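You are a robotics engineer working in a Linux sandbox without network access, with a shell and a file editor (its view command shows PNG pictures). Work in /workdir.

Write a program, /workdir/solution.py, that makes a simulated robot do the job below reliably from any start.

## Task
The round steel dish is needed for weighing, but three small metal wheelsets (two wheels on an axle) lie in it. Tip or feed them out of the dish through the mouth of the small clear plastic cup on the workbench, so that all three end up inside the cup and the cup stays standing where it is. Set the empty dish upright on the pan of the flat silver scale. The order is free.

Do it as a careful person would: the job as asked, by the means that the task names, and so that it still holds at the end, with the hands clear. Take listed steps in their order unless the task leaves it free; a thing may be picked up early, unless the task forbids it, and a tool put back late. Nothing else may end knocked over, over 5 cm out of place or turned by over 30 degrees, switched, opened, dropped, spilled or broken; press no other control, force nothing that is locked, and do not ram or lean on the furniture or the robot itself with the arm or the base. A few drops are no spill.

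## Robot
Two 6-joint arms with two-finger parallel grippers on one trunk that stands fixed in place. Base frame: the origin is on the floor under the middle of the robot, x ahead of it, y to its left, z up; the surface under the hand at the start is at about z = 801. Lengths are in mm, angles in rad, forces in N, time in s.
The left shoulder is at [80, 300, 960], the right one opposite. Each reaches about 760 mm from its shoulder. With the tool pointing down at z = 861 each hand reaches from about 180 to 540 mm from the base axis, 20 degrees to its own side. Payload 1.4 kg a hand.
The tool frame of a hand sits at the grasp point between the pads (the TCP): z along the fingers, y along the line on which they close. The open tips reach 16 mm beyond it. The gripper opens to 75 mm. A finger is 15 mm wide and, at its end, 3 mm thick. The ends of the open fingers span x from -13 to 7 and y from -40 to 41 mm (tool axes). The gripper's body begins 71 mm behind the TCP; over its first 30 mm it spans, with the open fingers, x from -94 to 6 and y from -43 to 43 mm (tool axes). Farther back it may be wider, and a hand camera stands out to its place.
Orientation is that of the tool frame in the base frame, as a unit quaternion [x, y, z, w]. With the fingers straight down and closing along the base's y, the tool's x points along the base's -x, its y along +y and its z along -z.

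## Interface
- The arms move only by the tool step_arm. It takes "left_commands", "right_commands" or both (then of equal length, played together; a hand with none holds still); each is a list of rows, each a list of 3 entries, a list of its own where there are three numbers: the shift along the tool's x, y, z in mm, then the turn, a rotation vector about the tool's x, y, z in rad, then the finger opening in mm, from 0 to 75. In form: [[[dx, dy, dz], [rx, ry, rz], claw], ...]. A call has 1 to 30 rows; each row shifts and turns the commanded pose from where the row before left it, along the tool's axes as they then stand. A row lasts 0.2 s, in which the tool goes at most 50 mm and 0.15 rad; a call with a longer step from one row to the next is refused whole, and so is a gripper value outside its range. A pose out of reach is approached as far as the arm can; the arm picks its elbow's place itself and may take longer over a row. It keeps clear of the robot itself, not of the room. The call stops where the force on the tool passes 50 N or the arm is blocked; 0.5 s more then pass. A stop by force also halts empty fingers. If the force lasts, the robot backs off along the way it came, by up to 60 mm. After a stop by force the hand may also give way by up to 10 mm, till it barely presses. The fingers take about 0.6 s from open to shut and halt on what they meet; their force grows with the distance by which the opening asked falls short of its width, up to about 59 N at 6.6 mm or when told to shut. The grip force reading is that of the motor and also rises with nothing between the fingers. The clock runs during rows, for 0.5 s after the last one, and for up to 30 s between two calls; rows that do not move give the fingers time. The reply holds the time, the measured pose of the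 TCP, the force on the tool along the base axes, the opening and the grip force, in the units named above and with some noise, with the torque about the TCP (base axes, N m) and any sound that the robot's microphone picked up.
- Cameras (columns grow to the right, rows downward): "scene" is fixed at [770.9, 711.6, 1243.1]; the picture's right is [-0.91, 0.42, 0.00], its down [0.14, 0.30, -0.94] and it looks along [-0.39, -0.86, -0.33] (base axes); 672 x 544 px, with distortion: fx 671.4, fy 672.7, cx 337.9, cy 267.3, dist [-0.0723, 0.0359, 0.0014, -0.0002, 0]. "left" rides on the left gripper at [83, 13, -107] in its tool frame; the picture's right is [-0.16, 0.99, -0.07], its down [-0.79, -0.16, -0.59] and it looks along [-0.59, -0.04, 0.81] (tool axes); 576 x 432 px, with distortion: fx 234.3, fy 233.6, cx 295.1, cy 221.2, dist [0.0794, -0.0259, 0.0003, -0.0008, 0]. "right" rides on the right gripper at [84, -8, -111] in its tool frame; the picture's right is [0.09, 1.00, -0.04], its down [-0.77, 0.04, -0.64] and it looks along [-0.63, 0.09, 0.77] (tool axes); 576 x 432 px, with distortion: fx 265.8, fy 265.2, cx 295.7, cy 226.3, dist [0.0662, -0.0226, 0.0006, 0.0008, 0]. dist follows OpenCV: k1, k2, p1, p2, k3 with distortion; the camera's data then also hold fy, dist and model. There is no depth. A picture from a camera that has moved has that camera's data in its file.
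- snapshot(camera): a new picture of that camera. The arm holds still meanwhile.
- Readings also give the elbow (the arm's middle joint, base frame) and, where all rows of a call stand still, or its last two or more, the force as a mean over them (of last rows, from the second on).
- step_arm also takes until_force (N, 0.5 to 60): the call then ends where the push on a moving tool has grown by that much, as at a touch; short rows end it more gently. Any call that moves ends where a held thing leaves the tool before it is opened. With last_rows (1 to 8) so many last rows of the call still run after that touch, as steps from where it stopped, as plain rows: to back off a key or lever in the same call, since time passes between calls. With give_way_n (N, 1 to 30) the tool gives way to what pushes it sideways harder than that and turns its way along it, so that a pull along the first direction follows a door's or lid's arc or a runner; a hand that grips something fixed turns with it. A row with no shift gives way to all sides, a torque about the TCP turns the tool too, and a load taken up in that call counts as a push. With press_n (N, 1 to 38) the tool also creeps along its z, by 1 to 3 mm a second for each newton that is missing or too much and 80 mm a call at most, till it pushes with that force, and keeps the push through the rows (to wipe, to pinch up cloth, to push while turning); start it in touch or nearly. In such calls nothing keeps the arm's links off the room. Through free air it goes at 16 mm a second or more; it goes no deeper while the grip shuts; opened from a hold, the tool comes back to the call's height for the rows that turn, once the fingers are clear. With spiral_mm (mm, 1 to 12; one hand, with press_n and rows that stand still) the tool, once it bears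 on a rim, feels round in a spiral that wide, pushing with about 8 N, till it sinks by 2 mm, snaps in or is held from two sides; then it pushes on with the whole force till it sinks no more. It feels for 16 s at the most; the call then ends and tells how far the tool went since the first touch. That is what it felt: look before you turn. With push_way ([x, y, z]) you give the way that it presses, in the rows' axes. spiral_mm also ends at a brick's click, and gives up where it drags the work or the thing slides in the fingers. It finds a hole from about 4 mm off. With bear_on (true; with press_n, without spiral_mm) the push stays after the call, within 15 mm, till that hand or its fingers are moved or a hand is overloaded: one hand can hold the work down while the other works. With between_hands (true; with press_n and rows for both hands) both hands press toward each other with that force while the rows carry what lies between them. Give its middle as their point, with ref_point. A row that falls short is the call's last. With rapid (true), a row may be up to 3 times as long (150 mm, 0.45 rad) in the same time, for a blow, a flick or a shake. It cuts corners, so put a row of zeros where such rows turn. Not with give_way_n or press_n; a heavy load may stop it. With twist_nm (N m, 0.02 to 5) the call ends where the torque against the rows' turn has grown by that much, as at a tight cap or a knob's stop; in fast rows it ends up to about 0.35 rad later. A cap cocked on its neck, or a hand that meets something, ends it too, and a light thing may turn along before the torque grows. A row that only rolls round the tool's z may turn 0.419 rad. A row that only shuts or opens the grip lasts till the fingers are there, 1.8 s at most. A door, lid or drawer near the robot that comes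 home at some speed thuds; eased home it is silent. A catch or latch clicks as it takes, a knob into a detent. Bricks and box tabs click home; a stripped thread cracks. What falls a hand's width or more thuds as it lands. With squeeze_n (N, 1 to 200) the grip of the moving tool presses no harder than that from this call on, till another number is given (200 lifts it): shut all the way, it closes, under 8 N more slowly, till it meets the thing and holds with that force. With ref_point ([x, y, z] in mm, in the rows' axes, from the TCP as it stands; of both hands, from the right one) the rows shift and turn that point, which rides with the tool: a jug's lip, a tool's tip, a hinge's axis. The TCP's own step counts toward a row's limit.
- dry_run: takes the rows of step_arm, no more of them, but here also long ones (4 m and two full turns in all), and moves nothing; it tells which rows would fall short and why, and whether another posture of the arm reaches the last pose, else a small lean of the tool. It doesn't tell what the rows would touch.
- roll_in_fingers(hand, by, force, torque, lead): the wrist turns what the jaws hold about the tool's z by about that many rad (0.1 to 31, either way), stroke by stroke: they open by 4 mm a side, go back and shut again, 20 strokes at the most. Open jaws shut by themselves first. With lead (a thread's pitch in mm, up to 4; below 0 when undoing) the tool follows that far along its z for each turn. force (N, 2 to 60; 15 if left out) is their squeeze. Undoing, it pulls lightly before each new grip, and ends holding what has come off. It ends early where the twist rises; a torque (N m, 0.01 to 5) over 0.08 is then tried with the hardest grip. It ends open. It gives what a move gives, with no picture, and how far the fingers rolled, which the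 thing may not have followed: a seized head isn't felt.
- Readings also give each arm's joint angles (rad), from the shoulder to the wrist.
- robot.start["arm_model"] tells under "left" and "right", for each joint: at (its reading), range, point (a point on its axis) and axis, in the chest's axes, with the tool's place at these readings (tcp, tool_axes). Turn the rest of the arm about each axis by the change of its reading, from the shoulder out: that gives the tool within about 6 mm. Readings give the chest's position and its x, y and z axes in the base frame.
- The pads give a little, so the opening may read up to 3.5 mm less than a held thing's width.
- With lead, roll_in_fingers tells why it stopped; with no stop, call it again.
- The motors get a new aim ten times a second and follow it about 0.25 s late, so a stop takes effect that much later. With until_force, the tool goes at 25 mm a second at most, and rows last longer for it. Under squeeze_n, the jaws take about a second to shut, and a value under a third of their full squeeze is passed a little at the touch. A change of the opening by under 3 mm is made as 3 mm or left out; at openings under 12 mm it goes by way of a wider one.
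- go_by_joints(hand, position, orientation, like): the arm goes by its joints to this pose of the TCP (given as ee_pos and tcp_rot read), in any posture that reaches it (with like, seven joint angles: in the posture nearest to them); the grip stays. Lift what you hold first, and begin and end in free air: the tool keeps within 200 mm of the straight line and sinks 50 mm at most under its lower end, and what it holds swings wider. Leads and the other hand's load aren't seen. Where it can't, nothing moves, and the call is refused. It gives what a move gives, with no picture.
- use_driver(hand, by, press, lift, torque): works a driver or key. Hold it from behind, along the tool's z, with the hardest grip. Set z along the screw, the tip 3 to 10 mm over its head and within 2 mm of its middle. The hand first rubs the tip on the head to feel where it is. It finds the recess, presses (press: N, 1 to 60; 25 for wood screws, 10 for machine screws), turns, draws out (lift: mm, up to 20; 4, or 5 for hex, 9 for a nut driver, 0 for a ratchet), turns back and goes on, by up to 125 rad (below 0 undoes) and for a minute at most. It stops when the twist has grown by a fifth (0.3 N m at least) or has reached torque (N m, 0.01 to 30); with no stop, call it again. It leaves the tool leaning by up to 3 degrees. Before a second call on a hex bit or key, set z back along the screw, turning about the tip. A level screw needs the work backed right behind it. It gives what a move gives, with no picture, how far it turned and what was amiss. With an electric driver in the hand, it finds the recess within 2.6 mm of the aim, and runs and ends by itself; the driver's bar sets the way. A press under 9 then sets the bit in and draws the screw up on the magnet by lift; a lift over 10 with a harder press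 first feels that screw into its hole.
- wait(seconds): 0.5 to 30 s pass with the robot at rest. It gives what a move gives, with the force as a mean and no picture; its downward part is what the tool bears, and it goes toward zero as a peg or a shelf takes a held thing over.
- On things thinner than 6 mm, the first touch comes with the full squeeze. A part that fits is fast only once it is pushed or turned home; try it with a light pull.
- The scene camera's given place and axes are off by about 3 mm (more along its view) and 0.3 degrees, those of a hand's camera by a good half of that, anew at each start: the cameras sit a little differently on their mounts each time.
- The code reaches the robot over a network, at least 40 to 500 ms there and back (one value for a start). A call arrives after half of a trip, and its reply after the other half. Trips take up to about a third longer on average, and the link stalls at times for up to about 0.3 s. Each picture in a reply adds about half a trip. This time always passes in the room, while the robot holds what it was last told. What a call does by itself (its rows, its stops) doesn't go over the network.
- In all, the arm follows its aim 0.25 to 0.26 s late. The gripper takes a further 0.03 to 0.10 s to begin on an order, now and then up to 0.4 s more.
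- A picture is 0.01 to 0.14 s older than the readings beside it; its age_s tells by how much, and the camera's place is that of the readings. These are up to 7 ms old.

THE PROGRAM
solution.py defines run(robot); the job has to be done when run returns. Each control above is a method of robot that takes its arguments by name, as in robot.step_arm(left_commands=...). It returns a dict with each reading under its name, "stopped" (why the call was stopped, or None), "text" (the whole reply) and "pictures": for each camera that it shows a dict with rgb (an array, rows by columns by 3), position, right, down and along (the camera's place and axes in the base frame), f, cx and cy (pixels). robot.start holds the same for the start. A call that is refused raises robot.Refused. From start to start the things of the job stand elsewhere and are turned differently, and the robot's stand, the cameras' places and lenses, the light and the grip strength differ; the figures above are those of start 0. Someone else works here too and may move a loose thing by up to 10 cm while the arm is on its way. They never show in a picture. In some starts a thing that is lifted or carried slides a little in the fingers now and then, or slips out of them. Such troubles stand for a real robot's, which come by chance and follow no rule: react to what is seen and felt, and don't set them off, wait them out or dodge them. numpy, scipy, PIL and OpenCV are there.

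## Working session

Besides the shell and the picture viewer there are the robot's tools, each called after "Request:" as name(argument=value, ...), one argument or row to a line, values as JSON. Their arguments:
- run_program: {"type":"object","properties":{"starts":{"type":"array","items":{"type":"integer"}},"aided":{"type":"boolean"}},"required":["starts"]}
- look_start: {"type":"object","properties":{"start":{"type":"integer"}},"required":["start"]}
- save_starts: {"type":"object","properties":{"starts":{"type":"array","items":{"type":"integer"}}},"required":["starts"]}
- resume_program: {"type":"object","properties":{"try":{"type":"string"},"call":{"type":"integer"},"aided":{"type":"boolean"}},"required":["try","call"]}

Start 0 reads:
clock: 0.0
left_ee_pos: [399.6, 300.4, 885.3]
left_tcp_rot: [0.001, 1.0, -0.004, 0.005]
left_contact_force: [0.2, 0.6, 0.1]
left_moment: [-0.06, -0.02, 0.0]
left_finger_gap: 75.0
left_grip_force: 0.1
left_joint angles: [-0.003, 0.466, 0.0, 1.625, 1.04, 1.564, -0.005]
left_elbow: [199.1, 301.0, 1195.9]
right_ee_pos: [397.1, -299.7, 884.6]
right_tcp_rot: [-0.004, 1.0, -0.003, 0.001]
right_contact_force: [-0.5, 0.4, 1.0]
right_moment: [0.0, 0.02, 0.01]
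right_finger_gap: 75.0
right_grip_force: 0.1
right_joint angles: [0.003, 0.466, 0.0, 1.63, 1.044, 1.578, -0.005]
right_elbow: [199.0, -299.0, 1196.0]
chest position: [-0.1, -0.2, 959.7]
chest axes: [[1.0, 0.0, 0.0], [0.0, 1.0, 0.0], [0.0, 0.0, 1.0]]
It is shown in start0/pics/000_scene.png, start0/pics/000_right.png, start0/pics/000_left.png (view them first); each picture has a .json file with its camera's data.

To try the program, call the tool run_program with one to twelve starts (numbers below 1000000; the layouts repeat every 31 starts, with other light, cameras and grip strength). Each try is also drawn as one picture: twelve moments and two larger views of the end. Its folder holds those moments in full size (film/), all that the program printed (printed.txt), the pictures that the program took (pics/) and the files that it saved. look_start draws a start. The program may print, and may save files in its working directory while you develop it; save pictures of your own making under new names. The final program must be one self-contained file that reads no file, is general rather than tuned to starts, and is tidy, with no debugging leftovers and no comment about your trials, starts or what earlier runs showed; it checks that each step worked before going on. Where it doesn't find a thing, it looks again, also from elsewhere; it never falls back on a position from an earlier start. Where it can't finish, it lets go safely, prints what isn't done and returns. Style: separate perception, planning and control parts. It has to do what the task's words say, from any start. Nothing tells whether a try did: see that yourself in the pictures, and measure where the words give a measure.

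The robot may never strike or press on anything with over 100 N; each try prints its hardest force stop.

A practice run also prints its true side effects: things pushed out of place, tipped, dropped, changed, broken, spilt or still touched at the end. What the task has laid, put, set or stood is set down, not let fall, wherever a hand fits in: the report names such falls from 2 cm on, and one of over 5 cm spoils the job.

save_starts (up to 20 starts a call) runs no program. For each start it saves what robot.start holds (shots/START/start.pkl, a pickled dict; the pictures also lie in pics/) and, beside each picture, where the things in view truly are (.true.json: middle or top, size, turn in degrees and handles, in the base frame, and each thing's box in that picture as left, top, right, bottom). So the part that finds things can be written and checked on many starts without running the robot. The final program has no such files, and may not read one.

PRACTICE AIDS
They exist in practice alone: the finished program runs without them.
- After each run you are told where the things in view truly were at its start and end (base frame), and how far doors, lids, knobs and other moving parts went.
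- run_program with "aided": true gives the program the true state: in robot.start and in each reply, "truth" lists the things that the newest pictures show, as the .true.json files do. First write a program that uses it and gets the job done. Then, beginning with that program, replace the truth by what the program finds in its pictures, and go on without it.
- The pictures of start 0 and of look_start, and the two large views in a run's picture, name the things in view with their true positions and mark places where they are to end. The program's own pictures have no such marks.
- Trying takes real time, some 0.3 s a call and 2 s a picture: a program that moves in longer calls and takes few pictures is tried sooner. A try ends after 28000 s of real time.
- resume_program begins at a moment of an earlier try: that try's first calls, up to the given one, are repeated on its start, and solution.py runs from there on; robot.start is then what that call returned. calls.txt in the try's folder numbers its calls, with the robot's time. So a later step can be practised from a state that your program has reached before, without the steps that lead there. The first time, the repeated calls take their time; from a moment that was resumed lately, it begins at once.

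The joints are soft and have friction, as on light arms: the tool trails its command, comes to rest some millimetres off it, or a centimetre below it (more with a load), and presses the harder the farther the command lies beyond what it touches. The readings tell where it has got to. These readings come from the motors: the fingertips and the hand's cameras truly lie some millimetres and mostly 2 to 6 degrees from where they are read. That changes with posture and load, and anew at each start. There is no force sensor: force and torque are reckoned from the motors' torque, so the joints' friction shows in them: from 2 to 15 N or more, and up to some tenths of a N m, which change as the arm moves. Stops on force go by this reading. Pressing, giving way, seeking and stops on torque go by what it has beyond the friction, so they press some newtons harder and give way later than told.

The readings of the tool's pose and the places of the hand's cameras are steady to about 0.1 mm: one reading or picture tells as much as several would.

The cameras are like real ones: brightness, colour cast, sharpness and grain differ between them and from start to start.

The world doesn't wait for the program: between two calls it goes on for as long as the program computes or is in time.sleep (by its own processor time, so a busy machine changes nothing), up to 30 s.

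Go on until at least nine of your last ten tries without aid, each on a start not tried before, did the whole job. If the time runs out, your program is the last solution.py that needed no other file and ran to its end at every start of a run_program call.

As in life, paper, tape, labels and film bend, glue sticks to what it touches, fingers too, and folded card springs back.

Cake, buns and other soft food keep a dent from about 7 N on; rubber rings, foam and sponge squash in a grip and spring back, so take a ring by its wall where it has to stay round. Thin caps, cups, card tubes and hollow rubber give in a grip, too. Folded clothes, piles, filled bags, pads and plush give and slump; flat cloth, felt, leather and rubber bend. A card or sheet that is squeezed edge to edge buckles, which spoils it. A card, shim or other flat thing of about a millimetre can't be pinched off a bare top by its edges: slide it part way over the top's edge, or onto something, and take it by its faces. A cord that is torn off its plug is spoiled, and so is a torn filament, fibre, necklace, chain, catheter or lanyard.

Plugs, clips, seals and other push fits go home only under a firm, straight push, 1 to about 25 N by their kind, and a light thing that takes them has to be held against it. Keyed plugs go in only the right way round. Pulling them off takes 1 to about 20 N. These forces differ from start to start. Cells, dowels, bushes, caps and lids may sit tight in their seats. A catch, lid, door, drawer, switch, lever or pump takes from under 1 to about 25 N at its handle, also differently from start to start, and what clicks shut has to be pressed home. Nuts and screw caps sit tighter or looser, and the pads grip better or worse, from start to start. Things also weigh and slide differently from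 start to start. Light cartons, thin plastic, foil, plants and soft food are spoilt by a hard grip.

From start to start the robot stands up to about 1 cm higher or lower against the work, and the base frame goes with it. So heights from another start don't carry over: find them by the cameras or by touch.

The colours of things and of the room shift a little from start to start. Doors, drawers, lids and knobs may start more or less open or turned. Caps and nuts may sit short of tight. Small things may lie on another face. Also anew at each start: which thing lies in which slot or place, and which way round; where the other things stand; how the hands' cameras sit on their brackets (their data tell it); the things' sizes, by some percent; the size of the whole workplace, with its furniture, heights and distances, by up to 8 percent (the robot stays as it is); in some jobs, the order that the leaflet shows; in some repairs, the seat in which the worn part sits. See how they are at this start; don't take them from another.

```bash
cd /workdir; ls -laR . | head -50; cat start0/pics/*.json
```

```text
.:
total 16
drwxr-xr-x  4 agent agent 4096 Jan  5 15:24 .
drwxr-xr-x 22 root  root  4096 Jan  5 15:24 ..
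drwxr-xr-x  2 agent agent 4096 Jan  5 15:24 pics
drwxr-xr-x  3 agent agent 4096 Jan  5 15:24 start0

./pics:
total 8
drwxr-xr-x 2 agent agent 4096 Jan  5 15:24 .
drwxr-xr-x 4 agent agent 4096 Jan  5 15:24 ..

./start0:
total 12
drwxr-xr-x 3 agent agent 4096 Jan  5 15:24 .
drwxr-xr-x 4 agent agent 4096 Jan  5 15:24 ..
drwxr-xr-x 2 agent agent 4096 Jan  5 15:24 pics

./start0/pics:
total 1144
drwxr-xr-x 2 agent agent   4096 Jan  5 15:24 .
drwxr-xr-x 3 agent agent   4096 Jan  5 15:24 ..
-rw-r--r-- 1 agent agent    274 Jan  1  1970 000_left.json
-rw-r--r-- 1 agent agent 323182 Jan  1  1970 000_left.png
-rw-r--r-- 1 agent agent    273 Jan  1  1970 000_right.json
-rw-r--r-- 1 agent agent 284583 Jan  1  1970 000_right.png
-rw-r--r-- 1 agent agent    274 Jan  1  1970 000_scene.json
-rw-r--r-- 1 agent agent 536658 Jan  1  1970 000_scene.png
{"position": [315.1, 314.6, 992.2], "right": [0.1573, 0.9858, 0.0593], "down": [0.7843, -0.1612, 0.599], "along": [0.6001, -0.0477, -0.7985], "f": 234.3, "cx": 295.1, "cy": 221.2, "fy": 233.6, "dist": [0.0794, -0.0259, 0.0003, -0.0008, 0], "model": "radial", "age_s": 0.045}{"position": [313.9, -308.7, 995.3], "right": [-0.0952, 0.9949, 0.0318], "down": [0.7672, 0.053, 0.6392], "along": [0.6344, 0.0852, -0.7683], "f": 265.8, "cx": 295.7, "cy": 226.3, "fy": 265.2, "dist": [0.0662, -0.0226, 0.0006, 0.0008, 0], "model": "radial", "age_s": 0.024}{"position": [770.9, 711.6, 1243.1], "right": [-0.9096, 0.4155, 0.0], "down": [0.1383, 0.3028, -0.943], "along": [-0.3918, -0.8577, -0.3329], "f": 671.4, "cx": 337.9, "cy": 267.3, "fy": 672.7, "dist": [-0.0723, 0.0359, 0.0014, -0.0002, 0], "model": "radial", "age_s": 0.081}
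```

View /workdir/start0/pics/000_scene.png

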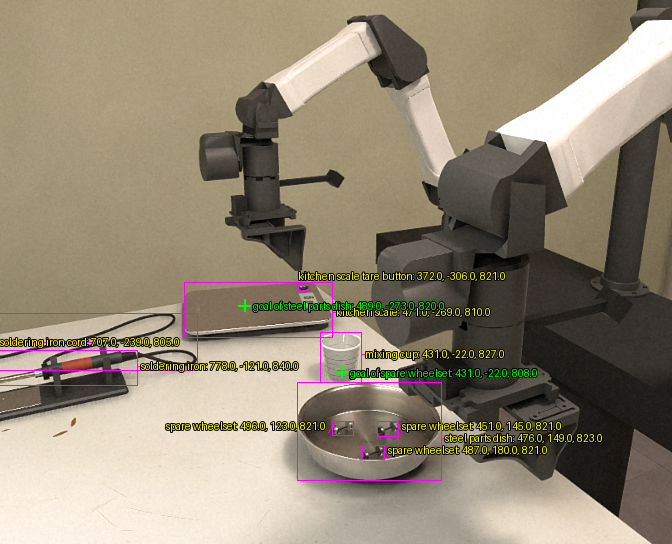

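View /workdir/start0/pics/000_right.png

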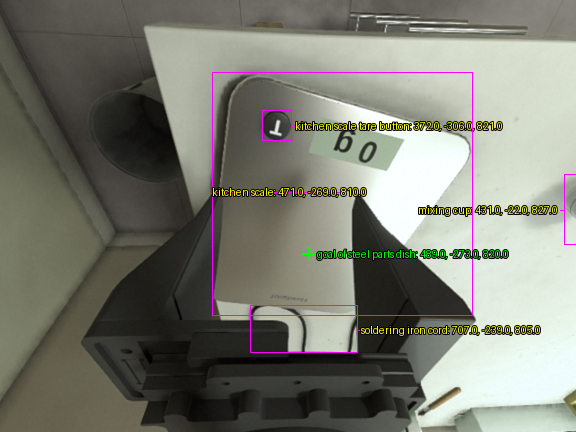

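View /workdir/start0/pics/000_left.png

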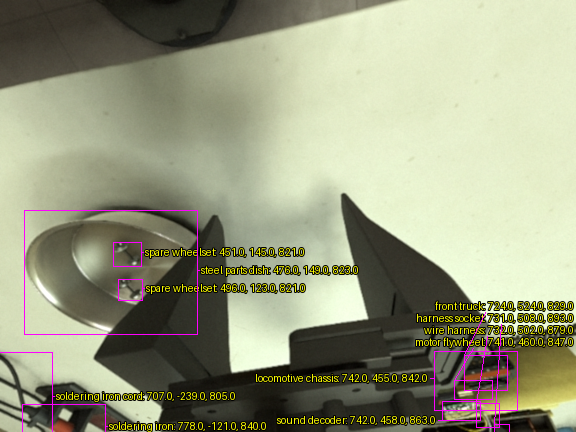

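Request:
save_starts(
  starts=[0,1,2,3,4,5,6,7,8,9,10,11,12,13,14,15,16,17,18,19],
)

```text
shots/0: start.pkl, pics/000_scene.true.json, pics/000_right.true.json, pics/000_left.true.json
shots/1: start.pkl, pics/000_scene.true.json, pics/000_right.true.json, pics/000_left.true.json
shots/2: start.pkl, pics/000_scene.true.json, pics/000_right.true.json, pics/000_left.true.json
shots/3: start.pkl, pics/000_scene.true.json, pics/000_right.true.json, pics/000_left.true.json
shots/4: start.pkl, pics/000_scene.true.json, pics/000_right.true.json, pics/000_left.true.json
shots/5: start.pkl, pics/000_scene.true.json, pics/000_right.true.json, pics/000_left.true.json
shots/6: start.pkl, pics/000_scene.true.json, pics/000_right.true.json, pics/000_left.true.json
shots/7: start.pkl, pics/000_scene.true.json, pics/000_right.true.json, pics/000_left.true.json
shots/8: start.pkl, pics/000_scene.true.json, pics/000_right.true.json, pics/000_left.true.json
shots/9: start.pkl, pics/000_scene.true.json, pics/000_right.true.json, pics/000_left.true.json
shots/10: start.pkl, pics/000_scene.true.json, pics/000_right.true.json, pics/000_left.true.json
shots/11: start.pkl, pics/000_scene.true.json, pics/000_right.true.json, pics/000_left.true.json
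shots/12: start.pkl, pics/000_scene.true.json, pics/000_right.true.json, pics/000_left.true.json
shots/13: start.pkl, pics/000_scene.true.json, pics/000_right.true.json, pics/000_left.true.json
shots/14: start.pkl, pics/000_scene.true.json, pics/000_right.true.json, pics/000_left.true.json
shots/15: start.pkl, pics/000_scene.true.json, pics/000_right.true.json, pics/000_left.true.json
shots/16: start.pkl, pics/000_scene.true.json, pics/000_right.true.json, pics/000_left.true.json
shots/17: start.pkl, pics/000_scene.true.json, pics/000_right.true.json, pics/000_left.true.json
shots/18: start.pkl, pics/000_scene.true.json, pics/000_right.true.json, pics/000_left.true.json
shots/19: start.pkl, pics/000_scene.true.json, pics/000_right.true.json, pics/000_left.true.json
```

```bash
cd /workdir; ls -R shots | head -40; nproc; free -g; python -c "import cv2, scipy, numpy; print(cv2.__version__, scipy.__version__, numpy.__version__)"; pip list 2>/dev/null
```

```text
shots:
0
1
10
11
12
13
14
15
16
17
18
19
2
3
4
5
6
7
8
9

shots/0:
pics
start.pkl

shots/0/pics:
000_left.json
000_left.png
000_left.true.json
000_right.json
000_right.png
000_right.true.json
000_scene.json
000_scene.png
000_scene.true.json

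shots/1:
pics
start.pkl
2
               total        used        free      shared  buff/cache   available
Mem:               3           0           3           0           0           3
Swap:              0           0           0
4.12.0 1.16.1 2.3.5
```

```bash
cd /workdir; cat shots/0/pics/000_scene.true.json; echo; python -c "
import pickle
d=pickle.load(open('shots/0/start.pkl','rb'))
for k,v in d.items():
    if k=='pictures':
        for c,p in v.items():
            print(c,{a:(b if a!='rgb' else b.shape) for a,b in p.items()})
    else: print(k,v)
"
```

```text
{"time_s": 0.0, "things": [{"name": "spare wheelset", "centre": [487.0, 180.0, 821.0], "size": [11.0, 25.0, 11.0], "yaw": -81.0, "tilt": 0, "foot_top_z": [816.0, 827.0], "box": [362, 445, 384, 459]}, {"name": "mixing cup", "centre": [431.0, -22.0, 827.0], "size": [54.0, 52.0, 52.0], "yaw": -16.0, "tilt": 0, "foot_top_z": [801.0, 853.0], "box": [320, 332, 361, 382]}, {"name": "spare wheelset", "centre": [496.0, 123.0, 821.0], "size": [11.0, 25.0, 11.0], "yaw": -81.0, "tilt": 0, "foot_top_z": [816.0, 827.0], "box": [332, 421, 353, 435]}, {"name": "spare wheelset", "centre": [451.0, 145.0, 821.0], "size": [11.0, 25.0, 11.0], "yaw": -81.0, "tilt": 0, "foot_top_z": [816.0, 827.0], "box": [377, 421, 398, 436]}, {"name": "steel parts dish", "centre": [476.0, 149.0, 823.0], "size": [155.0, 151.0, 43.0], "yaw": -81.0, "tilt": 0, "foot_top_z": [801.0, 844.0], "box": [297, 382, 441, 480]}, {"name": "kitchen scale pan", "top": [489.0, -273.0, 820.0], "size": [151.0, 144.0], "yaw": -102.0}, {"name": "kitchen scale tare button", "centre": [372.0, -306.0, 821.0], "handles": [[372.0, -306.0, 822.0]], "moves": "slides", "axis": [0.0, 0.0, -1.0], "now": -0.0, "shut_open": [0.0, 2.0], "box": [298, 285, 309, 290]}, {"name":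 "kitchen scale", "centre": [471.0, -269.0, 810.0], "size": [175.0, 227.0, 19.0], "yaw": -102.0, "tilt": 0, "foot_top_z": [801.0, 820.0], "box": [184, 282, 332, 337]}, {"name": "soldering iron cord", "centre": [707.0, -239.0, 805.0], "corners": [[907.0, -272.0, 818.0], [907.0, -272.0, 818.0], [604.0, -138.0, 804.0], [604.0, -327.0, 803.0]], "top_z": 840.0, "box": [-6, 313, 197, 370]}, {"name": "sound decoder", "centre": [742.0, 458.0, 863.0], "size": [75.0, 18.0, 11.0], "yaw": -75.0, "tilt": 0, "foot_top_z": [857.0, 868.0]}, {"name": "motor flywheel", "centre": [741.0, 460.0, 847.0], "handles": [[749.0, 430.0, 847.0]], "moves": "turns", "axis": [0.26, -0.97, 0.0], "pivot": [742.0, 456.0, 847.0], "now": 0.0, "shut_open": [0.0, 360.0]}, {"name": "locomotive chassis", "centre": [742.0, 455.0, 842.0], "size": [214.0, 37.0, 45.0], "yaw": -75.0, "tilt": 0, "foot_top_z": [820.0, 865.0]}, {"name": "wire harness", "centre": [732.0, 502.0, 879.0], "handles": [[731.0, 505.0, 888.0]], "moves": "turns", "axis": [0.97, 0.26, 0.0], "pivot": [733.0, 497.0, 870.0], "now": -0.0, "shut_open": [-100.0, 0.0]}, {"name": "harness socket", "centre": [731.0, 508.0, 893.0], "handles": [[731.0, 509.0, 894.0]], "moves": "turns", "axis": [1.0, 0.03, 0.0], "pivot": [731.0, 505.0, 888.0], "now": -25.0, "shut_open": [-25.0, 90.0]}, {"name": "front truck", "centre": [724.0, 524.0, 829.0], "moves": "turns", "axis": [0.97, 0.26, 0.0], "pivot": [724.0, 522.0, 832.0], "now": -0.0, "shut_open": [0.0, 4.0]}, {"name": "soldering iron", "centre": [778.0, -121.0, 840.0], "size": [192.0, 21.0, 21.0], "yaw": 2.0, "tilt": 5, "foot_top_z": [829.0, 851.0], "box": [-6, 350, 137, 385]}]}
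stopped None
text clock: 0.0
left_ee_pos: [399.6, 300.4, 885.3]
left_tcp_rot: [0.001, 1.0, -0.004, 0.005]
left_contact_force: [0.2, 0.6, 0.1]
left_moment: [-0.06, -0.02, 0.0]
left_finger_gap: 75.0
left_grip_force: 0.1
left_joint angles: [-0.003, 0.466, 0.0, 1.625, 1.04, 1.564, -0.005]
left_elbow: [199.1, 301.0, 1195.9]
right_ee_pos: [397.1, -299.7, 884.6]
right_tcp_rot: [-0.004, 1.0, -0.003, 0.001]
right_contact_force: [-0.5, 0.4, 1.0]
right_moment: [0.0, 0.02, 0.01]
right_finger_gap: 75.0
right_grip_force: 0.1
right_joint angles: [0.003, 0.466, 0.0, 1.63, 1.044, 1.578, -0.005]
right_elbow: [199.0, -299.0, 1196.0]
chest position: [-0.1, -0.2, 959.7]
chest axes: [[1.0, 0.0, 0.0], [0.0, 1.0, 0.0], [0.0, 0.0, 1.0]]
clock 0.0
left_ee_pos [399.6, 300.4, 885.3]
left_tcp_rot [0.001, 1.0, -0.004, 0.005]
left_contact_force [0.2, 0.6, 0.1]
left_moment [-0.06, -0.02, 0.0]
left_finger_gap 75.0
left_grip_force 0.1
left_joint angles [-0.003, 0.466, 0.0, 1.625, 1.04, 1.564, -0.005]
left_elbow [199.1, 301.0, 1195.9]
right_ee_pos [397.1, -299.7, 884.6]
right_tcp_rot [-0.004, 1.0, -0.003, 0.001]
right_contact_force [-0.5, 0.4, 1.0]
right_moment [0.0, 0.02, 0.01]
right_finger_gap 75.0
right_grip_force 0.1
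right_joint angles [0.003, 0.466, 0.0, 1.63, 1.044, 1.578, -0.005]
right_elbow [199.0, -299.0, 1196.0]
chest position [-0.1, -0.2, 959.7]
chest axes [[1.0, 0.0, 0.0], [0.0, 1.0, 0.0], [0.0, 0.0, 1.0]]
scene {'position': array([ 770.9,  711.6, 1243.1]), 'right': array([-0.9096,  0.4155,  0.    ]), 'down': array([ 0.1383,  0.3028, -0.943 ]), 'along': array([-0.3918, -0.8577, -0.3329]), 'f': 671.4, 'cx': 337.9, 'cy': 267.3, 'fy': 672.7, 'dist': array([-0.0723,  0.0359,  0.0014, -0.0002,  0.    ]), 'model': 'radial', 'age_s': 0.081, 'rgb': (544, 672, 3)}
right {'position': array([ 313.9, -308.7,  995.3]), 'right': array([-0.0952,  0.9949,  0.0318]), 'down': array([0.7672, 0.053 , 0.6392]), 'along': array([ 0.6344,  0.0852, -0.7683]), 'f': 265.8, 'cx': 295.7, 'cy': 226.3, 'fy': 265.2, 'dist': array([ 0.0662, -0.0226,  0.0006,  0.0008,  0.    ]), 'model': 'radial', 'age_s': 0.024, 'rgb': (432, 576, 3)}
left {'position': array([315.1, 314.6, 992.2]), 'right': array([0.1573, 0.9858, 0.0593]), 'down': array([ 0.7843, -0.1612,  0.599 ]), 'along': array([ 0.6001, -0.0477, -0.7985]), 'f': 234.3, 'cx': 295.1, 'cy': 221.2, 'fy': 233.6, 'dist': array([ 0.0794, -0.0259,  0.0003, -0.0008,  0.    ]), 'model': 'radial', 'age_s': 0.045, 'rgb': (432, 576, 3)}
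arm_model {'left': {'at': [-0.00401, 0.46635, 0.0, 1.6249, 1.03934, 1.56399, -0.00506], 'range': [[-2.58309, 3.01942], [-1.53589, 2.05949], [0.0, 0.0], [0.03491, 3.05433], [-1.53589, 1.53589], [0.03491, 3.10669], [-2.05949, 2.05949]], 'point': [[60.0, 300.0, -40.9], [80.0, 300.1, 0.0], [80.0, 300.1, 0.0], [198.7, 300.5, 235.8], [441.1, 301.5, 166.0], [481.4, 301.7, 92.5], [442.3, 301.3, 56.7]], 'axis': [[0.0, 0.0, -1.0], [-0.004, 1.0, 0.0], [0.0, 0.0, 0.0], [-0.004, 1.0, 0.0], [-0.004, 1.0, 0.0], [0.9999, 0.004, 0.011], [-0.011, 0.0068, 0.9999]], 'slides': [False, False, False, False, False, False, False], 'tcp': [399.7, 300.4, -74.7], 'tool_axes': [[-0.9999, 0.001, -0.011], [0.0011, 1.0, -0.0068], [0.011, -0.0068, -0.9999]]}, 'right': {'at': [0.00436, 0.4667, 0.0, 1.62979, 1.04388, 1.5776, -0.00436], 'range': [[-2.58309, 3.01942], [-1.53589, 2.05949], [0.0, 0.0], [0.03491, 3.05433], [-1.53589, 1.53589], [0.03491, 3.10669], [-2.05949, 2.05949]], 'point': [[60.0, -300.0, -40.9], [80.0, -299.9, 0.0], [80.0, -299.9, 0.0], [198.8, -299.4, 235.8], [440.8, -298.3, 164.7], [480.4, -298.2, 90.8], [440.9, -298.6, 55.4]], 'axis': [[0.0, 0.0, 1.0], [-0.0044, 1.0, 0.0], [0.0, 0.0, 0.0], [-0.0044, 1.0, 0.0], [-0.0044, 1.0, 0.0], [-1.0, -0.0044, -0.0012], [0.0012, -0.0069, -1.0]], 'slides': [False, False, False, False, False, False, False], 'tcp': [397.1, -299.9, -75.6], 'tool_axes': [[-1.0, -0.0087, -0.0012], [-0.0087, 0.9999, -0.0069], [0.0012, -0.0069, -1.0]]}}
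```

Request:
save_starts(
  starts=[20,21,22,23,24,25,26,27,28,29,30,31,32,33,34,35,36,37,38,39],
)

```text
shots/20: start.pkl, pics/000_scene.true.json, pics/000_right.true.json, pics/000_left.true.json
shots/21: start.pkl, pics/000_scene.true.json, pics/000_right.true.json, pics/000_left.true.json
shots/22: start.pkl, pics/000_scene.true.json, pics/000_right.true.json, pics/000_left.true.json
shots/23: start.pkl, pics/000_scene.true.json, pics/000_right.true.json, pics/000_left.true.json
shots/24: start.pkl, pics/000_scene.true.json, pics/000_right.true.json, pics/000_left.true.json
shots/25: start.pkl, pics/000_scene.true.json, pics/000_right.true.json, pics/000_left.true.json
shots/26: start.pkl, pics/000_scene.true.json, pics/000_right.true.json, pics/000_left.true.json
shots/27: start.pkl, pics/000_scene.true.json, pics/000_right.true.json, pics/000_left.true.json
shots/28: start.pkl, pics/000_scene.true.json, pics/000_right.true.json, pics/000_left.true.json
shots/29: start.pkl, pics/000_scene.true.json, pics/000_right.true.json, pics/000_left.true.json
shots/30: start.pkl, pics/000_scene.true.json, pics/000_right.true.json, pics/000_left.true.json
shots/31: start.pkl, pics/000_scene.true.json, pics/000_right.true.json, pics/000_left.true.json
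shots/32: start.pkl, pics/000_scene.true.json, pics/000_right.true.json, pics/000_left.true.json
shots/33: start.pkl, pics/000_scene.true.json, pics/000_right.true.json, pics/000_left.true.json
shots/34: start.pkl, pics/000_scene.true.json, pics/000_right.true.json, pics/000_left.true.json
shots/35: start.pkl, pics/000_scene.true.json, pics/000_right.true.json, pics/000_left.true.json
shots/36: start.pkl, pics/000_scene.true.json, pics/000_right.true.json, pics/000_left.true.json
shots/37: start.pkl, pics/000_scene.true.json, pics/000_right.true.json, pics/000_left.true.json
shots/38: start.pkl, pics/000_scene.true.json, pics/000_right.true.json, pics/000_left.true.json
shots/39: start.pkl, pics/000_scene.true.json, pics/000_right.true.json, pics/000_left.true.json
```

```bash
cd /workdir; mkdir -p dev; cat > dev/common.py <<'E'
import json,pickle,numpy as np,glob
def truth(s):
    T={}
    for c in ['scene','left','right']:
        for t in json.load(open(f'/workdir/shots/{s}/pics/000_{c}.true.json'))['things']:
            n=t['name']
            if n=='spare wheelset':
                L=T.setdefault(n,[])
                if not any(x['centre']==t['centre'] for x in L): L.append(t)
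            else: T.setdefault(n,t)
    return T
def start(s): return pickle.load(open(f'/workdir/shots/{s}/start.pkl','rb'))
E
cd dev; python -c "
from common import *
names=set()
for s in range(40):
    T=truth(s);d=start(s)
    names|=set(T)
    f=lambda n:(T[n].get('centre',T[n].get('top')),T[n]['size'],T[n]['yaw']) if n in T else None
    print(s,'dish',f('steel parts dish'),'cup',f('mixing cup'),'pan',f('kitchen scale pan'),T['steel parts dish']['foot_top_z'])
    print('     cam',d['scene']['position'],d['scene']['f'],[(np.array(w['centre'])-T['steel parts dish']['centre']).tolist()+w['size']+[w['yaw']] for w in T.get('spare wheelset',[])])
print(names)
"
python -c "
from PIL import Image
for k in range(4):
    M=Image.new('RGB',(672*3,544*3))
    for i in range(9):
        M.paste(Image.open(f'/workdir/shots/{k*9+i}/pics/000_scene.png'),(i%3*672,i//3*544))
    M.save(f'/tmp/m{k}.png')
"
```

```text
0 dish ([476.0, 149.0, 823.0], [155.0, 151.0, 43.0], -81.0) cup ([431.0, -22.0, 827.0], [54.0, 52.0, 52.0], -16.0) pan ([489.0, -273.0, 820.0], [151.0, 144.0], -102.0) [801.0, 844.0]Traceback (most recent call last):
  File "<string>", line 9, in <module>
    print('     cam',d['scene']['position'],d['scene']['f'],[(np.array(w['centre'])-T['steel parts dish']['centre']).tolist()+w['size']+[w['yaw']] for w in T.get('spare wheelset',[])])
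                     ~^^^^^^^^^
KeyError: 'scene'
```

View /tmp/m0.png

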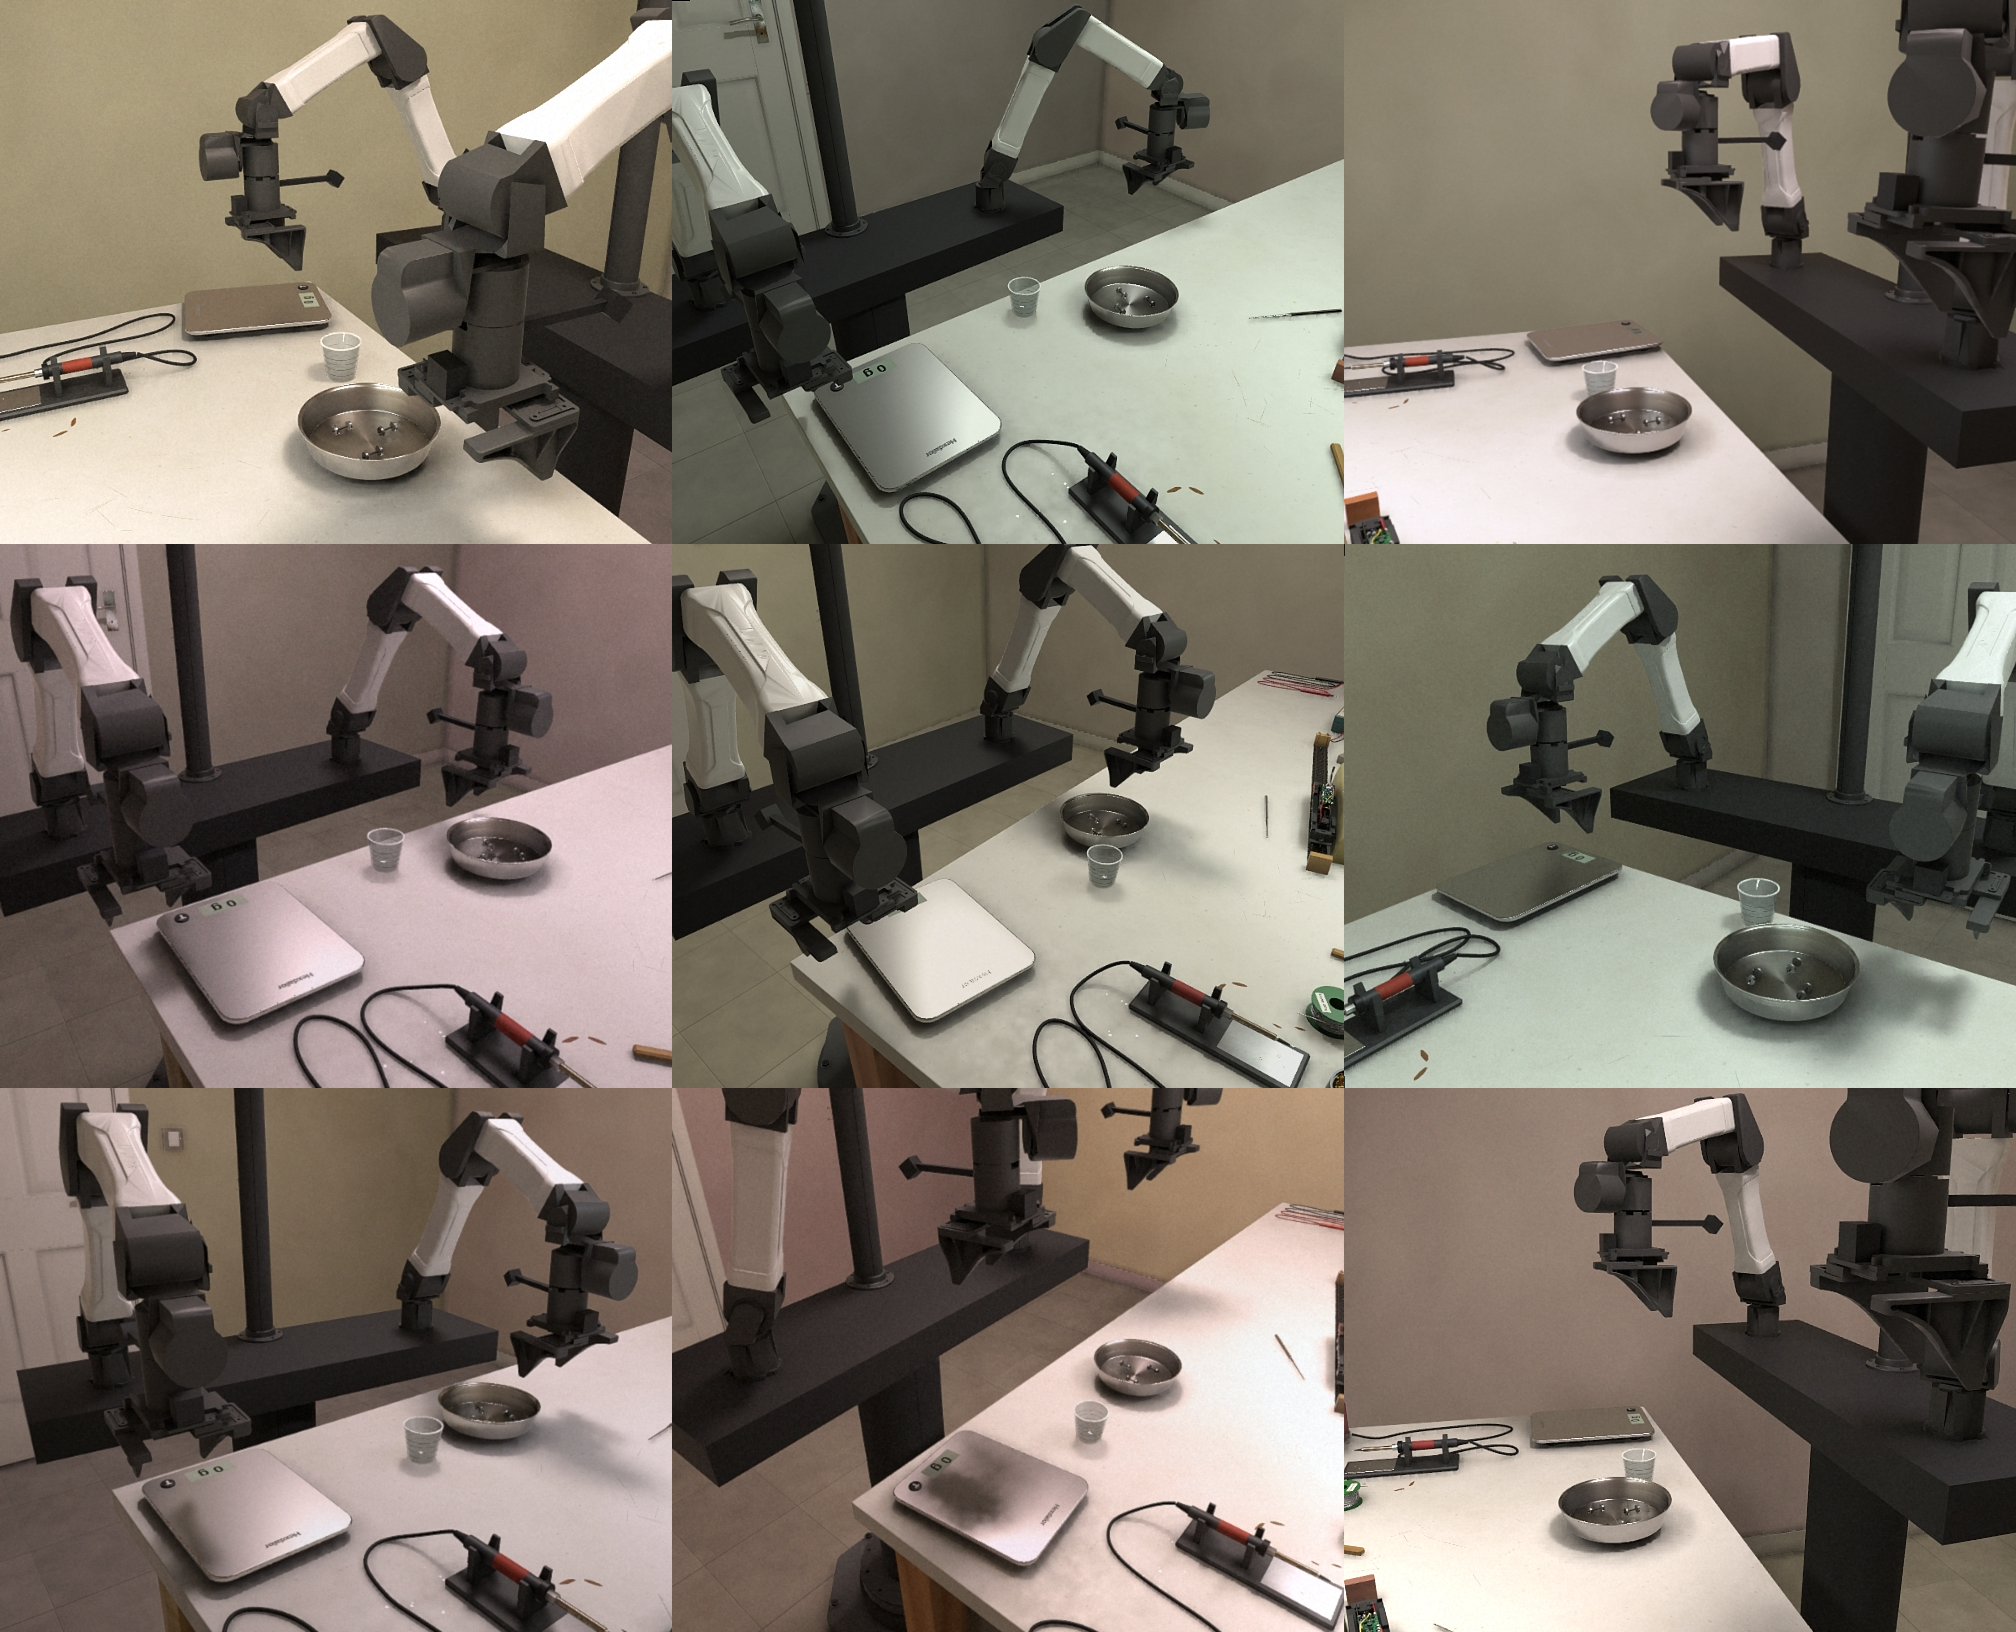

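```bash
cd /workdir/dev; python -c "
from common import *
names=set()
for s in range(40):
    T=truth(s);d=start(s)
    names|=set(T)
    f=lambda n:([int(x) for x in T[n].get('centre',T[n].get('top'))],[int(x) for x in T[n]['size']],T[n]['yaw']) if n in T else None
    print(s,'dish',f('steel parts dish'),'cup',f('mixing cup'),'pan',f('kitchen scale pan'),T['steel parts dish']['foot_top_z'])
    print('     cam',d['pictures']['scene']['position'],d['pictures']['scene']['f'],d['left_ee_pos'],[(np.array(w['centre'])-T['steel parts dish']['centre']).astype(int).tolist()+[int(w['size'][1]),int(w['yaw'])] for w in T.get('spare wheelset',[])])
print(names)
"

```

```text
0 dish ([476, 149, 823], [155, 151, 43], -81.0) cup ([431, -22, 827], [54, 52, 52], -16.0) pan ([489, -273, 820], [151, 144], -102.0) [801.0, 844.0]
     cam [ 770.9  711.6 1243.1] 671.4 [399.6, 300.4, 885.3] [[11, 31, -2, 25, -81], [20, -26, -2, 25, -81], [-25, -4, -2, 25, -81]]
1 dish ([513, 262, 855], [159, 155, 45], -106.0) cup ([399, 118, 860], [55, 54, 54], 141.0) pan ([507, -170, 852], [155, 149], -91.0) [833.0, 878.0]
     cam [1038.2 -420.9 1421.8] 585.3 [243.8, 604.5, 891.2] [[23, 24, -1, 25, -106], [7, -33, -1, 25, -106], [-26, 7, -1, 25, -106]]
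2 dish ([461, 206, 775], [143, 140, 40], -79.0) cup ([487, 66, 779], [50, 48, 48], 11.0) pan ([487, -172, 772], [140, 134], -77.0) [755.0, 795.0]
     cam [ 587.1  992.5 1138.7] 684.9 [216.3, 506.7, 992.7] [[9, 29, -2, 23, -79], [19, -23, -2, 23, -79], [-23, -4, -2, 23, -79]]
3 dish ([550, 208, 858], [159, 155, 45], -109.0) cup ([450, 66, 863], [55, 54, 53], 167.0) pan ([531, -203, 855], [155, 148], -94.0) [836.0, 880.0]
     cam [1047.5 -490.8 1288.2] 605.4 [398.2, 301.4, 884.6] [[25, 23, -1, 25, -109], [6, -33, -1, 25, -109], [-25, 9, -1, 25, -109]]
4 dish ([418, 208, 823], [155, 151, 43], -104.0) cup ([504, 93, 827], [54, 52, 52], -174.0) pan ([458, -188, 820], [151, 144], -98.0) [801.0, 844.0]
     cam [ 912.1 -520.5 1330.3] 566.7 [396.5, 299.7, 885.3] [[22, 24, -2, 25, -104], [8, -32, -2, 25, -104], [-25, 6, -2, 25, -104]]
5 dish ([550, 171, 841], [158, 154, 44], -86.0) cup ([426, 66, 846], [55, 53, 53], 76.0) pan ([538, -270, 838], [154, 147], -93.0) [819.0, 863.0]
     cam [1111.6  443.8 1243.6] 652.3 [397.7, 296.8, 883.7] [[13, 30, -1, 25, -86], [18, -29, -1, 25, -86], [-27, -2, -1, 25, -86]]
6 dish ([407, 181, 827], [154, 150, 43], -103.0) cup ([437, 33, 832], [53, 52, 52], -129.0) pan ([460, -231, 824], [150, 144], -84.0) [806.0, 849.0]
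     cam [1033.3 -440.7 1220.5] 616.4 [397.2, 299.4, 884.7] [[22, 24, -1, 25, -103], [9, -32, -1, 25, -103], [-25, 6, -1, 25, -103]]
7 dish ([425, 153, 770], [143, 139, 40], -103.0) cup ([441, -24, 774], [49, 48, 48], 150.0) pan ([422, -205, 767], [139, 133], -85.0) [750.0, 790.0]
     cam [ 749.6 -626.2 1290.2] 581.3 [236.0, 490.0, 988.0] [[20, 22, -1, 23, -103], [8, -29, -1, 23, -103], [-23, 5, -1, 23, -103]]
8 dish ([442, 172, 743], [140, 136, 39], -72.0) cup ([386, 51, 747], [48, 47, 47], 153.0) pan ([435, -200, 740], [136, 130], -93.0) [723.0, 762.0]
     cam [ 577.   955.9 1130.1] 698.7 [224.4, 499.7, 1004.4] [[6, 29, -2, 22, -72], [21, -21, -2, 22, -72], [-22, -7, -2, 22, -72]]
9 dish ([467, 210, 863], [161, 157, 45], -78.0) cup ([452, 35, 867], [56, 54, 54], 56.0) pan ([487, -214, 859], [157, 150], -83.0) [840.0, 885.0]
     cam [ 778.7  697.4 1308.9] 702.4 [308.0, 300.4, 885.5] [[9, 33, -2, 26, -78], [22, -26, -2, 26, -78], [-26, -6, -2, 26, -78]]
10 dish ([486, 187, 740], [139, 136, 39], -82.0) cup ([384, 103, 744], [48, 47, 47], -2.0) pan ([514, -198, 737], [136, 130], -70.0) [720.0, 759.0]
     cam [ 965.7  507.2 1166.1] 679.5 [277.3, 184.8, 1021.9] [[10, 27, -2, 22, -82], [17, -24, -2, 22, -82], [-23, -3, -2, 22, -82]]
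11 dish ([476, 235, 836], [156, 152, 44], -93.0) cup ([480, 105, 841], [54, 53, 52], 63.0) pan ([510, -171, 833], [152, 145], -89.0) [814.0, 858.0]
     cam [1093.3 -345.8 1283.2] 615.8 [398.2, 300.9, 884.9] [[17, 29, -1, 25, -93], [14, -29, -1, 25, -93], [-26, 2, -1, 25, -93]]
12 dish ([459, 97, 833], [156, 152, 44], -83.0) cup ([317, -115, 837], [54, 53, 53], 134.0) pan ([433, -338, 829], [152, 146], -94.0) [811.0, 854.0]
     cam [ 968.6  563.8 1158.9] 678.1 [397.8, 299.2, 884.7] [[12, 31, -2, 25, -83], [19, -27, -2, 25, -83], [-26, -3, -2, 25, -83]]
13 dish ([501, 157, 772], [143, 139, 40], -75.0) cup ([416, -17, 776], [50, 48, 48], -101.0) pan ([486, -202, 769], [139, 133], -81.0) [752.0, 792.0]
     cam [  41.5 -706.  1213.3] 698.7 [238.0, 490.5, 989.9] [[7, 30, -1, 23, -75], [20, -22, -1, 23, -75], [-23, -6, -1, 23, -75]]
14 dish ([439, 194, 830], [154, 150, 43], -87.0) cup ([451, 36, 834], [53, 52, 52], -52.0) pan ([426, -177, 827], [150, 144], -92.0) [808.0, 851.0]
     cam [ 827.5 -553.6 1320. ] 596.7 [397.5, 297.2, 884.9] [[14, 30, -2, 25, -87], [16, -28, -2, 25, -87], [-26, -1, -2, 25, -87]]
15 dish ([519, 149, 778], [144, 140, 40], -99.0) cup ([399, 15, 782], [50, 49, 48], 26.0) pan ([489, -231, 775], [140, 134], -96.0) [758.0, 799.0]
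     cam [ 930.6 -534.2 1295. ] 601.5 [272.3, 193.9, 1029.0] [[19, 24, -1, 23, -99], [10, -29, -1, 23, -99], [-23, 3, -1, 23, -99]]
16 dish ([419, 159, 845], [158, 154, 44], -72.0) cup ([446, -3, 850], [55, 53, 53], 105.0) pan ([449, -251, 842], [154, 147], -91.0) [823.0, 867.0]
     cam [1023.8 -428.2 1337.4] 614.8 [398.6, 301.1, 885.9] [[5, 33, -1, 25, -72], [24, -23, -1, 25, -72], [-25, -8, -1, 25, -72]]
17 dish ([465, 127, 842], [156, 152, 44], -96.0) cup ([359, -99, 847], [54, 53, 52], 74.0) pan ([441, -299, 839], [152, 146], -80.0) [820.0, 864.0]
     cam [ 905.6  559.6 1330.6] 684.9 [397.5, 302.7, 885.6] [[19, 27, -1, 25, -96], [12, -30, -1, 25, -96], [-26, 3, -1, 25, -96]]
18 dish ([511, 150, 857], [159, 155, 44], -74.0) cup ([450, -4, 861], [55, 54, 53], -14.0) pan ([471, -267, 854], [155, 148], -89.0) [835.0, 879.0]
     cam [ 991.3  578.5 1160.8] 705.7 [397.3, 296.6, 886.3] [[7, 33, -2, 25, -74], [23, -24, -2, 25, -74], [-26, -7, -2, 25, -74]]
19 dish ([420, 232, 817], [154, 150, 43], -78.0) cup ([407, 44, 821], [53, 52, 52], 34.0) pan ([471, -204, 814], [150, 143], -94.0) [795.0, 838.0]
     cam [-586.7  677.7 1313.9] 705.7 [396.2, 302.0, 885.0] [[9, 31, -2, 25, -78], [21, -25, -2, 25, -78], [-25, -5, -2, 25, -78]]
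20 dish ([517, 180, 866], [160, 156, 45], -73.0) cup ([482, -29, 871], [56, 54, 54], -176.0) pan ([493, -244, 863], [156, 150], -100.0) [844.0, 889.0]
     cam [1013.1  493.3 1377.7] 691.8 [398.1, 297.3, 885.7] [[7, 33, -1, 26, -73], [24, -24, -1, 26, -73], [-25, -8, -1, 26, -73]]
21 dish ([500, 220, 751], [140, 136, 39], -96.0) cup ([437, 0, 755], [48, 47, 47], -127.0) pan ([537, -176, 748], [136, 130], -96.0) [732.0, 771.0]
     cam [ 308.2 -757.  1254.7] 691.8 [293.4, 261.8, 968.9] [[16, 25, -1, 22, -96], [11, -27, -1, 22, -96], [-23, 3, -1, 22, -96]]
22 dish ([508, 163, 834], [156, 152, 44], -100.0) cup ([388, -41, 838], [54, 53, 52], -57.0) pan ([503, -261, 831], [152, 146], -79.0) [812.0, 856.0]
     cam [1042.7  512.4 1193.4] 643.9 [396.9, 302.7, 885.6] [[20, 26, -2, 25, -100], [10, -31, -2, 25, -100], [-26, 5, -2, 25, -100]]
23 dish ([460, 173, 762], [142, 139, 40], -77.0) cup ([455, 17, 766], [49, 48, 48], -28.0) pan ([479, -234, 759], [138, 133], -92.0) [742.0, 782.0]
     cam [ 836.4  626.1 1148.7] 678.1 [336.0, 208.6, 982.5] [[8, 29, -2, 23, -77], [19, -23, -2, 23, -77], [-24, -5, -2, 23, -77]]
24 dish ([490, 185, 821], [154, 150, 43], -83.0) cup ([420, -23, 825], [53, 52, 52], -5.0) pan ([444, -251, 818], [150, 143], -113.0) [800.0, 843.0]
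     cam [1076.3  379.7 1291.1] 661.4 [397.8, 301.7, 885.7] [[12, 30, -1, 25, -83], [18, -27, -1, 25, -83], [-26, -3, -1, 25, -83]]
25 dish ([441, 186, 748], [141, 138, 40], -79.0) cup ([368, 17, 752], [49, 48, 48], 130.0) pan ([478, -196, 745], [138, 132], -90.0) [728.0, 768.0]
     cam [ 413.   787.  1185.3] 659.6 [304.5, 248.6, 1005.5] [[9, 28, -1, 23, -79], [19, -24, -1, 23, -79], [-23, -5, -1, 23, -79]]
26 dish ([486, 173, 823], [154, 150, 43], -83.0) cup ([415, -85, 828], [53, 52, 52], 37.0) pan ([504, -241, 820], [150, 144], -78.0) [802.0, 845.0]
     cam [1028.   482.  1265.3] 686.1 [397.5, 300.9, 885.8] [[12, 30, -1, 25, -83], [18, -27, -1, 25, -83], [-26, -3, -1, 25, -83]]
27 dish ([448, 201, 864], [161, 157, 45], -84.0) cup ([479, -46, 869], [56, 54, 54], -164.0) pan ([453, -211, 861], [156, 150], -90.0) [842.0, 887.0]
     cam [ 882.6  584.1 1323.5] 674.3 [305.8, 298.1, 885.9] [[13, 31, -1, 26, -84], [19, -28, -1, 26, -84], [-26, -3, -1, 26, -84]]
28 dish ([408, 210, 734], [139, 135, 39], -79.0) cup ([360, 110, 738], [48, 47, 47], -103.0) pan ([435, -137, 732], [135, 130], -75.0) [715.0, 754.0]
     cam [ -84.2 1030.4 1358.5] 705.7 [304.8, 249.1, 953.1] [[9, 28, -1, 22, -79], [19, -23, -1, 22, -79], [-23, -5, -1, 22, -79]]
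29 dish ([449, 183, 832], [157, 153, 44], -67.0) cup ([529, -52, 836], [55, 53, 53], 58.0) pan ([466, -239, 829], [153, 147], -81.0) [810.0, 854.0]
     cam [1045.9 -462.9 1258.2] 626.3 [397.8, 303.0, 885.0] [[4, 33, -2, 25, -67], [26, -21, -2, 25, -67], [-24, -10, -2, 25, -67]]
30 dish ([468, 143, 833], [158, 154, 44], -91.0) cup ([421, 30, 838], [55, 53, 53], -67.0) pan ([495, -248, 830], [153, 147], -93.0) [811.0, 856.0]
     cam [ 986.   549.3 1229.4] 678.1 [397.4, 300.9, 885.2] [[16, 29, -1, 25, -91], [15, -30, -1, 25, -91], [-26, 1, -1, 25, -91]]
31 dish ([476, 149, 823], [155, 151, 43], -81.0) cup ([431, -22, 827], [54, 52, 52], -16.0) pan ([489, -273, 820], [151, 144], -102.0) [801.0, 844.0]
     cam [1037.6  431.4 1341.9] 666.9 [399.5, 300.9, 885.3] [[11, 31, -2, 25, -81], [20, -26, -2, 25, -81], [-25, -4, -2, 25, -81]]
32 dish ([513, 262, 855], [159, 155, 45], -106.0) cup ([399, 118, 860], [55, 54, 54], 141.0) pan ([507, -170, 852], [155, 149], -91.0) [833.0, 878.0]
     cam [ 747.6  977.5 1343.6] 698.7 [245.4, 603.3, 890.3] [[23, 24, -1, 25, -106], [7, -33, -1, 25, -106], [-26, 7, -1, 25, -106]]
33 dish ([461, 206, 775], [143, 140, 40], -79.0) cup ([487, 66, 779], [50, 48, 48], 11.0) pan ([487, -172, 772], [140, 134], -77.0) [755.0, 795.0]
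     cam [ 444.2  808.7 1088.4] 691.8 [306.3, 250.5, 994.1] [[9, 29, -2, 23, -79], [19, -23, -2, 23, -79], [-23, -4, -2, 23, -79]]
34 dish ([550, 208, 858], [159, 155, 45], -109.0) cup ([450, 66, 863], [55, 54, 53], 167.0) pan ([531, -203, 855], [155, 148], -94.0) [836.0, 880.0]
     cam [1071.8  511.5 1191. ] 680.9 [398.2, 303.0, 886.6] [[25, 23, -1, 25, -109], [6, -33, -1, 25, -109], [-25, 9, -1, 25, -109]]
35 dish ([418, 208, 823], [155, 151, 43], -104.0) cup ([504, 93, 827], [54, 52, 52], -174.0) pan ([458, -188, 820], [151, 144], -98.0) [801.0, 844.0]
     cam [1052.8 -397.3 1210.3] 621.6 [397.0, 303.1, 885.5] [[22, 24, -2, 25, -104], [8, -32, -2, 25, -104], [-25, 6, -2, 25, -104]]
36 dish ([550, 171, 841], [158, 154, 44], -86.0) cup ([426, 66, 846], [55, 53, 53], 76.0) pan ([538, -270, 838], [154, 147], -93.0) [819.0, 863.0]
     cam [1085.5  512.4 1161.4] 664.3 [397.9, 298.8, 884.7] [[13, 30, -1, 25, -86], [18, -29, -1, 25, -86], [-27, -2, -1, 25, -86]]
37 dish ([407, 181, 827], [154, 150, 43], -103.0) cup ([437, 33, 832], [53, 52, 52], -129.0) pan ([460, -231, 824], [150, 144], -84.0) [806.0, 849.0]
     cam [ 957.1 -561.2 1175.2] 627.8 [397.7, 304.0, 885.7] [[22, 24, -1, 25, -103], [9, -32, -1, 25, -103], [-25, 6, -1, 25, -103]]
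38 dish ([425, 153, 770], [143, 139, 40], -103.0) cup ([441, -24, 774], [49, 48, 48], 150.0) pan ([422, -205, 767], [139, 133], -85.0) [750.0, 790.0]
     cam [ 665.8  640.1 1278.2] 684.9 [315.9, 235.8, 988.9] [[20, 22, -1, 23, -103], [8, -29, -1, 23, -103], [-23, 5, -1, 23, -103]]
39 dish ([442, 172, 743], [140, 136, 39], -72.0) cup ([386, 51, 747], [48, 47, 47], 153.0) pan ([435, -200, 740], [136, 130], -93.0) [723.0, 762.0]
     cam [ 767.   663.3 1081.3] 678.1 [332.4, 254.9, 1024.4] [[6, 29, -2, 22, -72], [21, -21, -2, 22, -72], [-22, -7, -2, 22, -72]]
{'kitchen scale pan', 'harness socket', 'sound decoder', 'wedge foam cradle', 'front truck trailing wheelset', 'soldering iron stand', 'kitchen scale', 'front truck', 'motor flywheel', 'wire harness', 'soldering iron cord', 'locomotive chassis', 'steel probe', 'rear truck', 'steel parts dish', 'roller stand', 'top pedestal drawer', 'locomotive shell', 'soldering iron', 'spare wheelset', 'mixing cup', 'orange motor lead', 'kitchen scale tare button'}
```

```bash
cd /workdir/dev; python -c "
from PIL import Image
M=Image.new('RGB',(576*3,432*4))
for i in range(6):
    M.paste(Image.open(f'/workdir/shots/{i*2+10}/pics/000_left.png'),(i%3*576,i//3*432))
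    M.paste(Image.open(f'/workdir/shots/{i*2+10}/pics/000_right.png'),(i%3*576,(2+i//3)*432))
M.save('/tmp/h.png')
Image.open('/workdir/shots/0/pics/000_scene.png').crop((170,190,590,500)).resize((1680,1240),Image.LANCZOS).save('/tmp/c.png')
"

```

```text
(no output)
```

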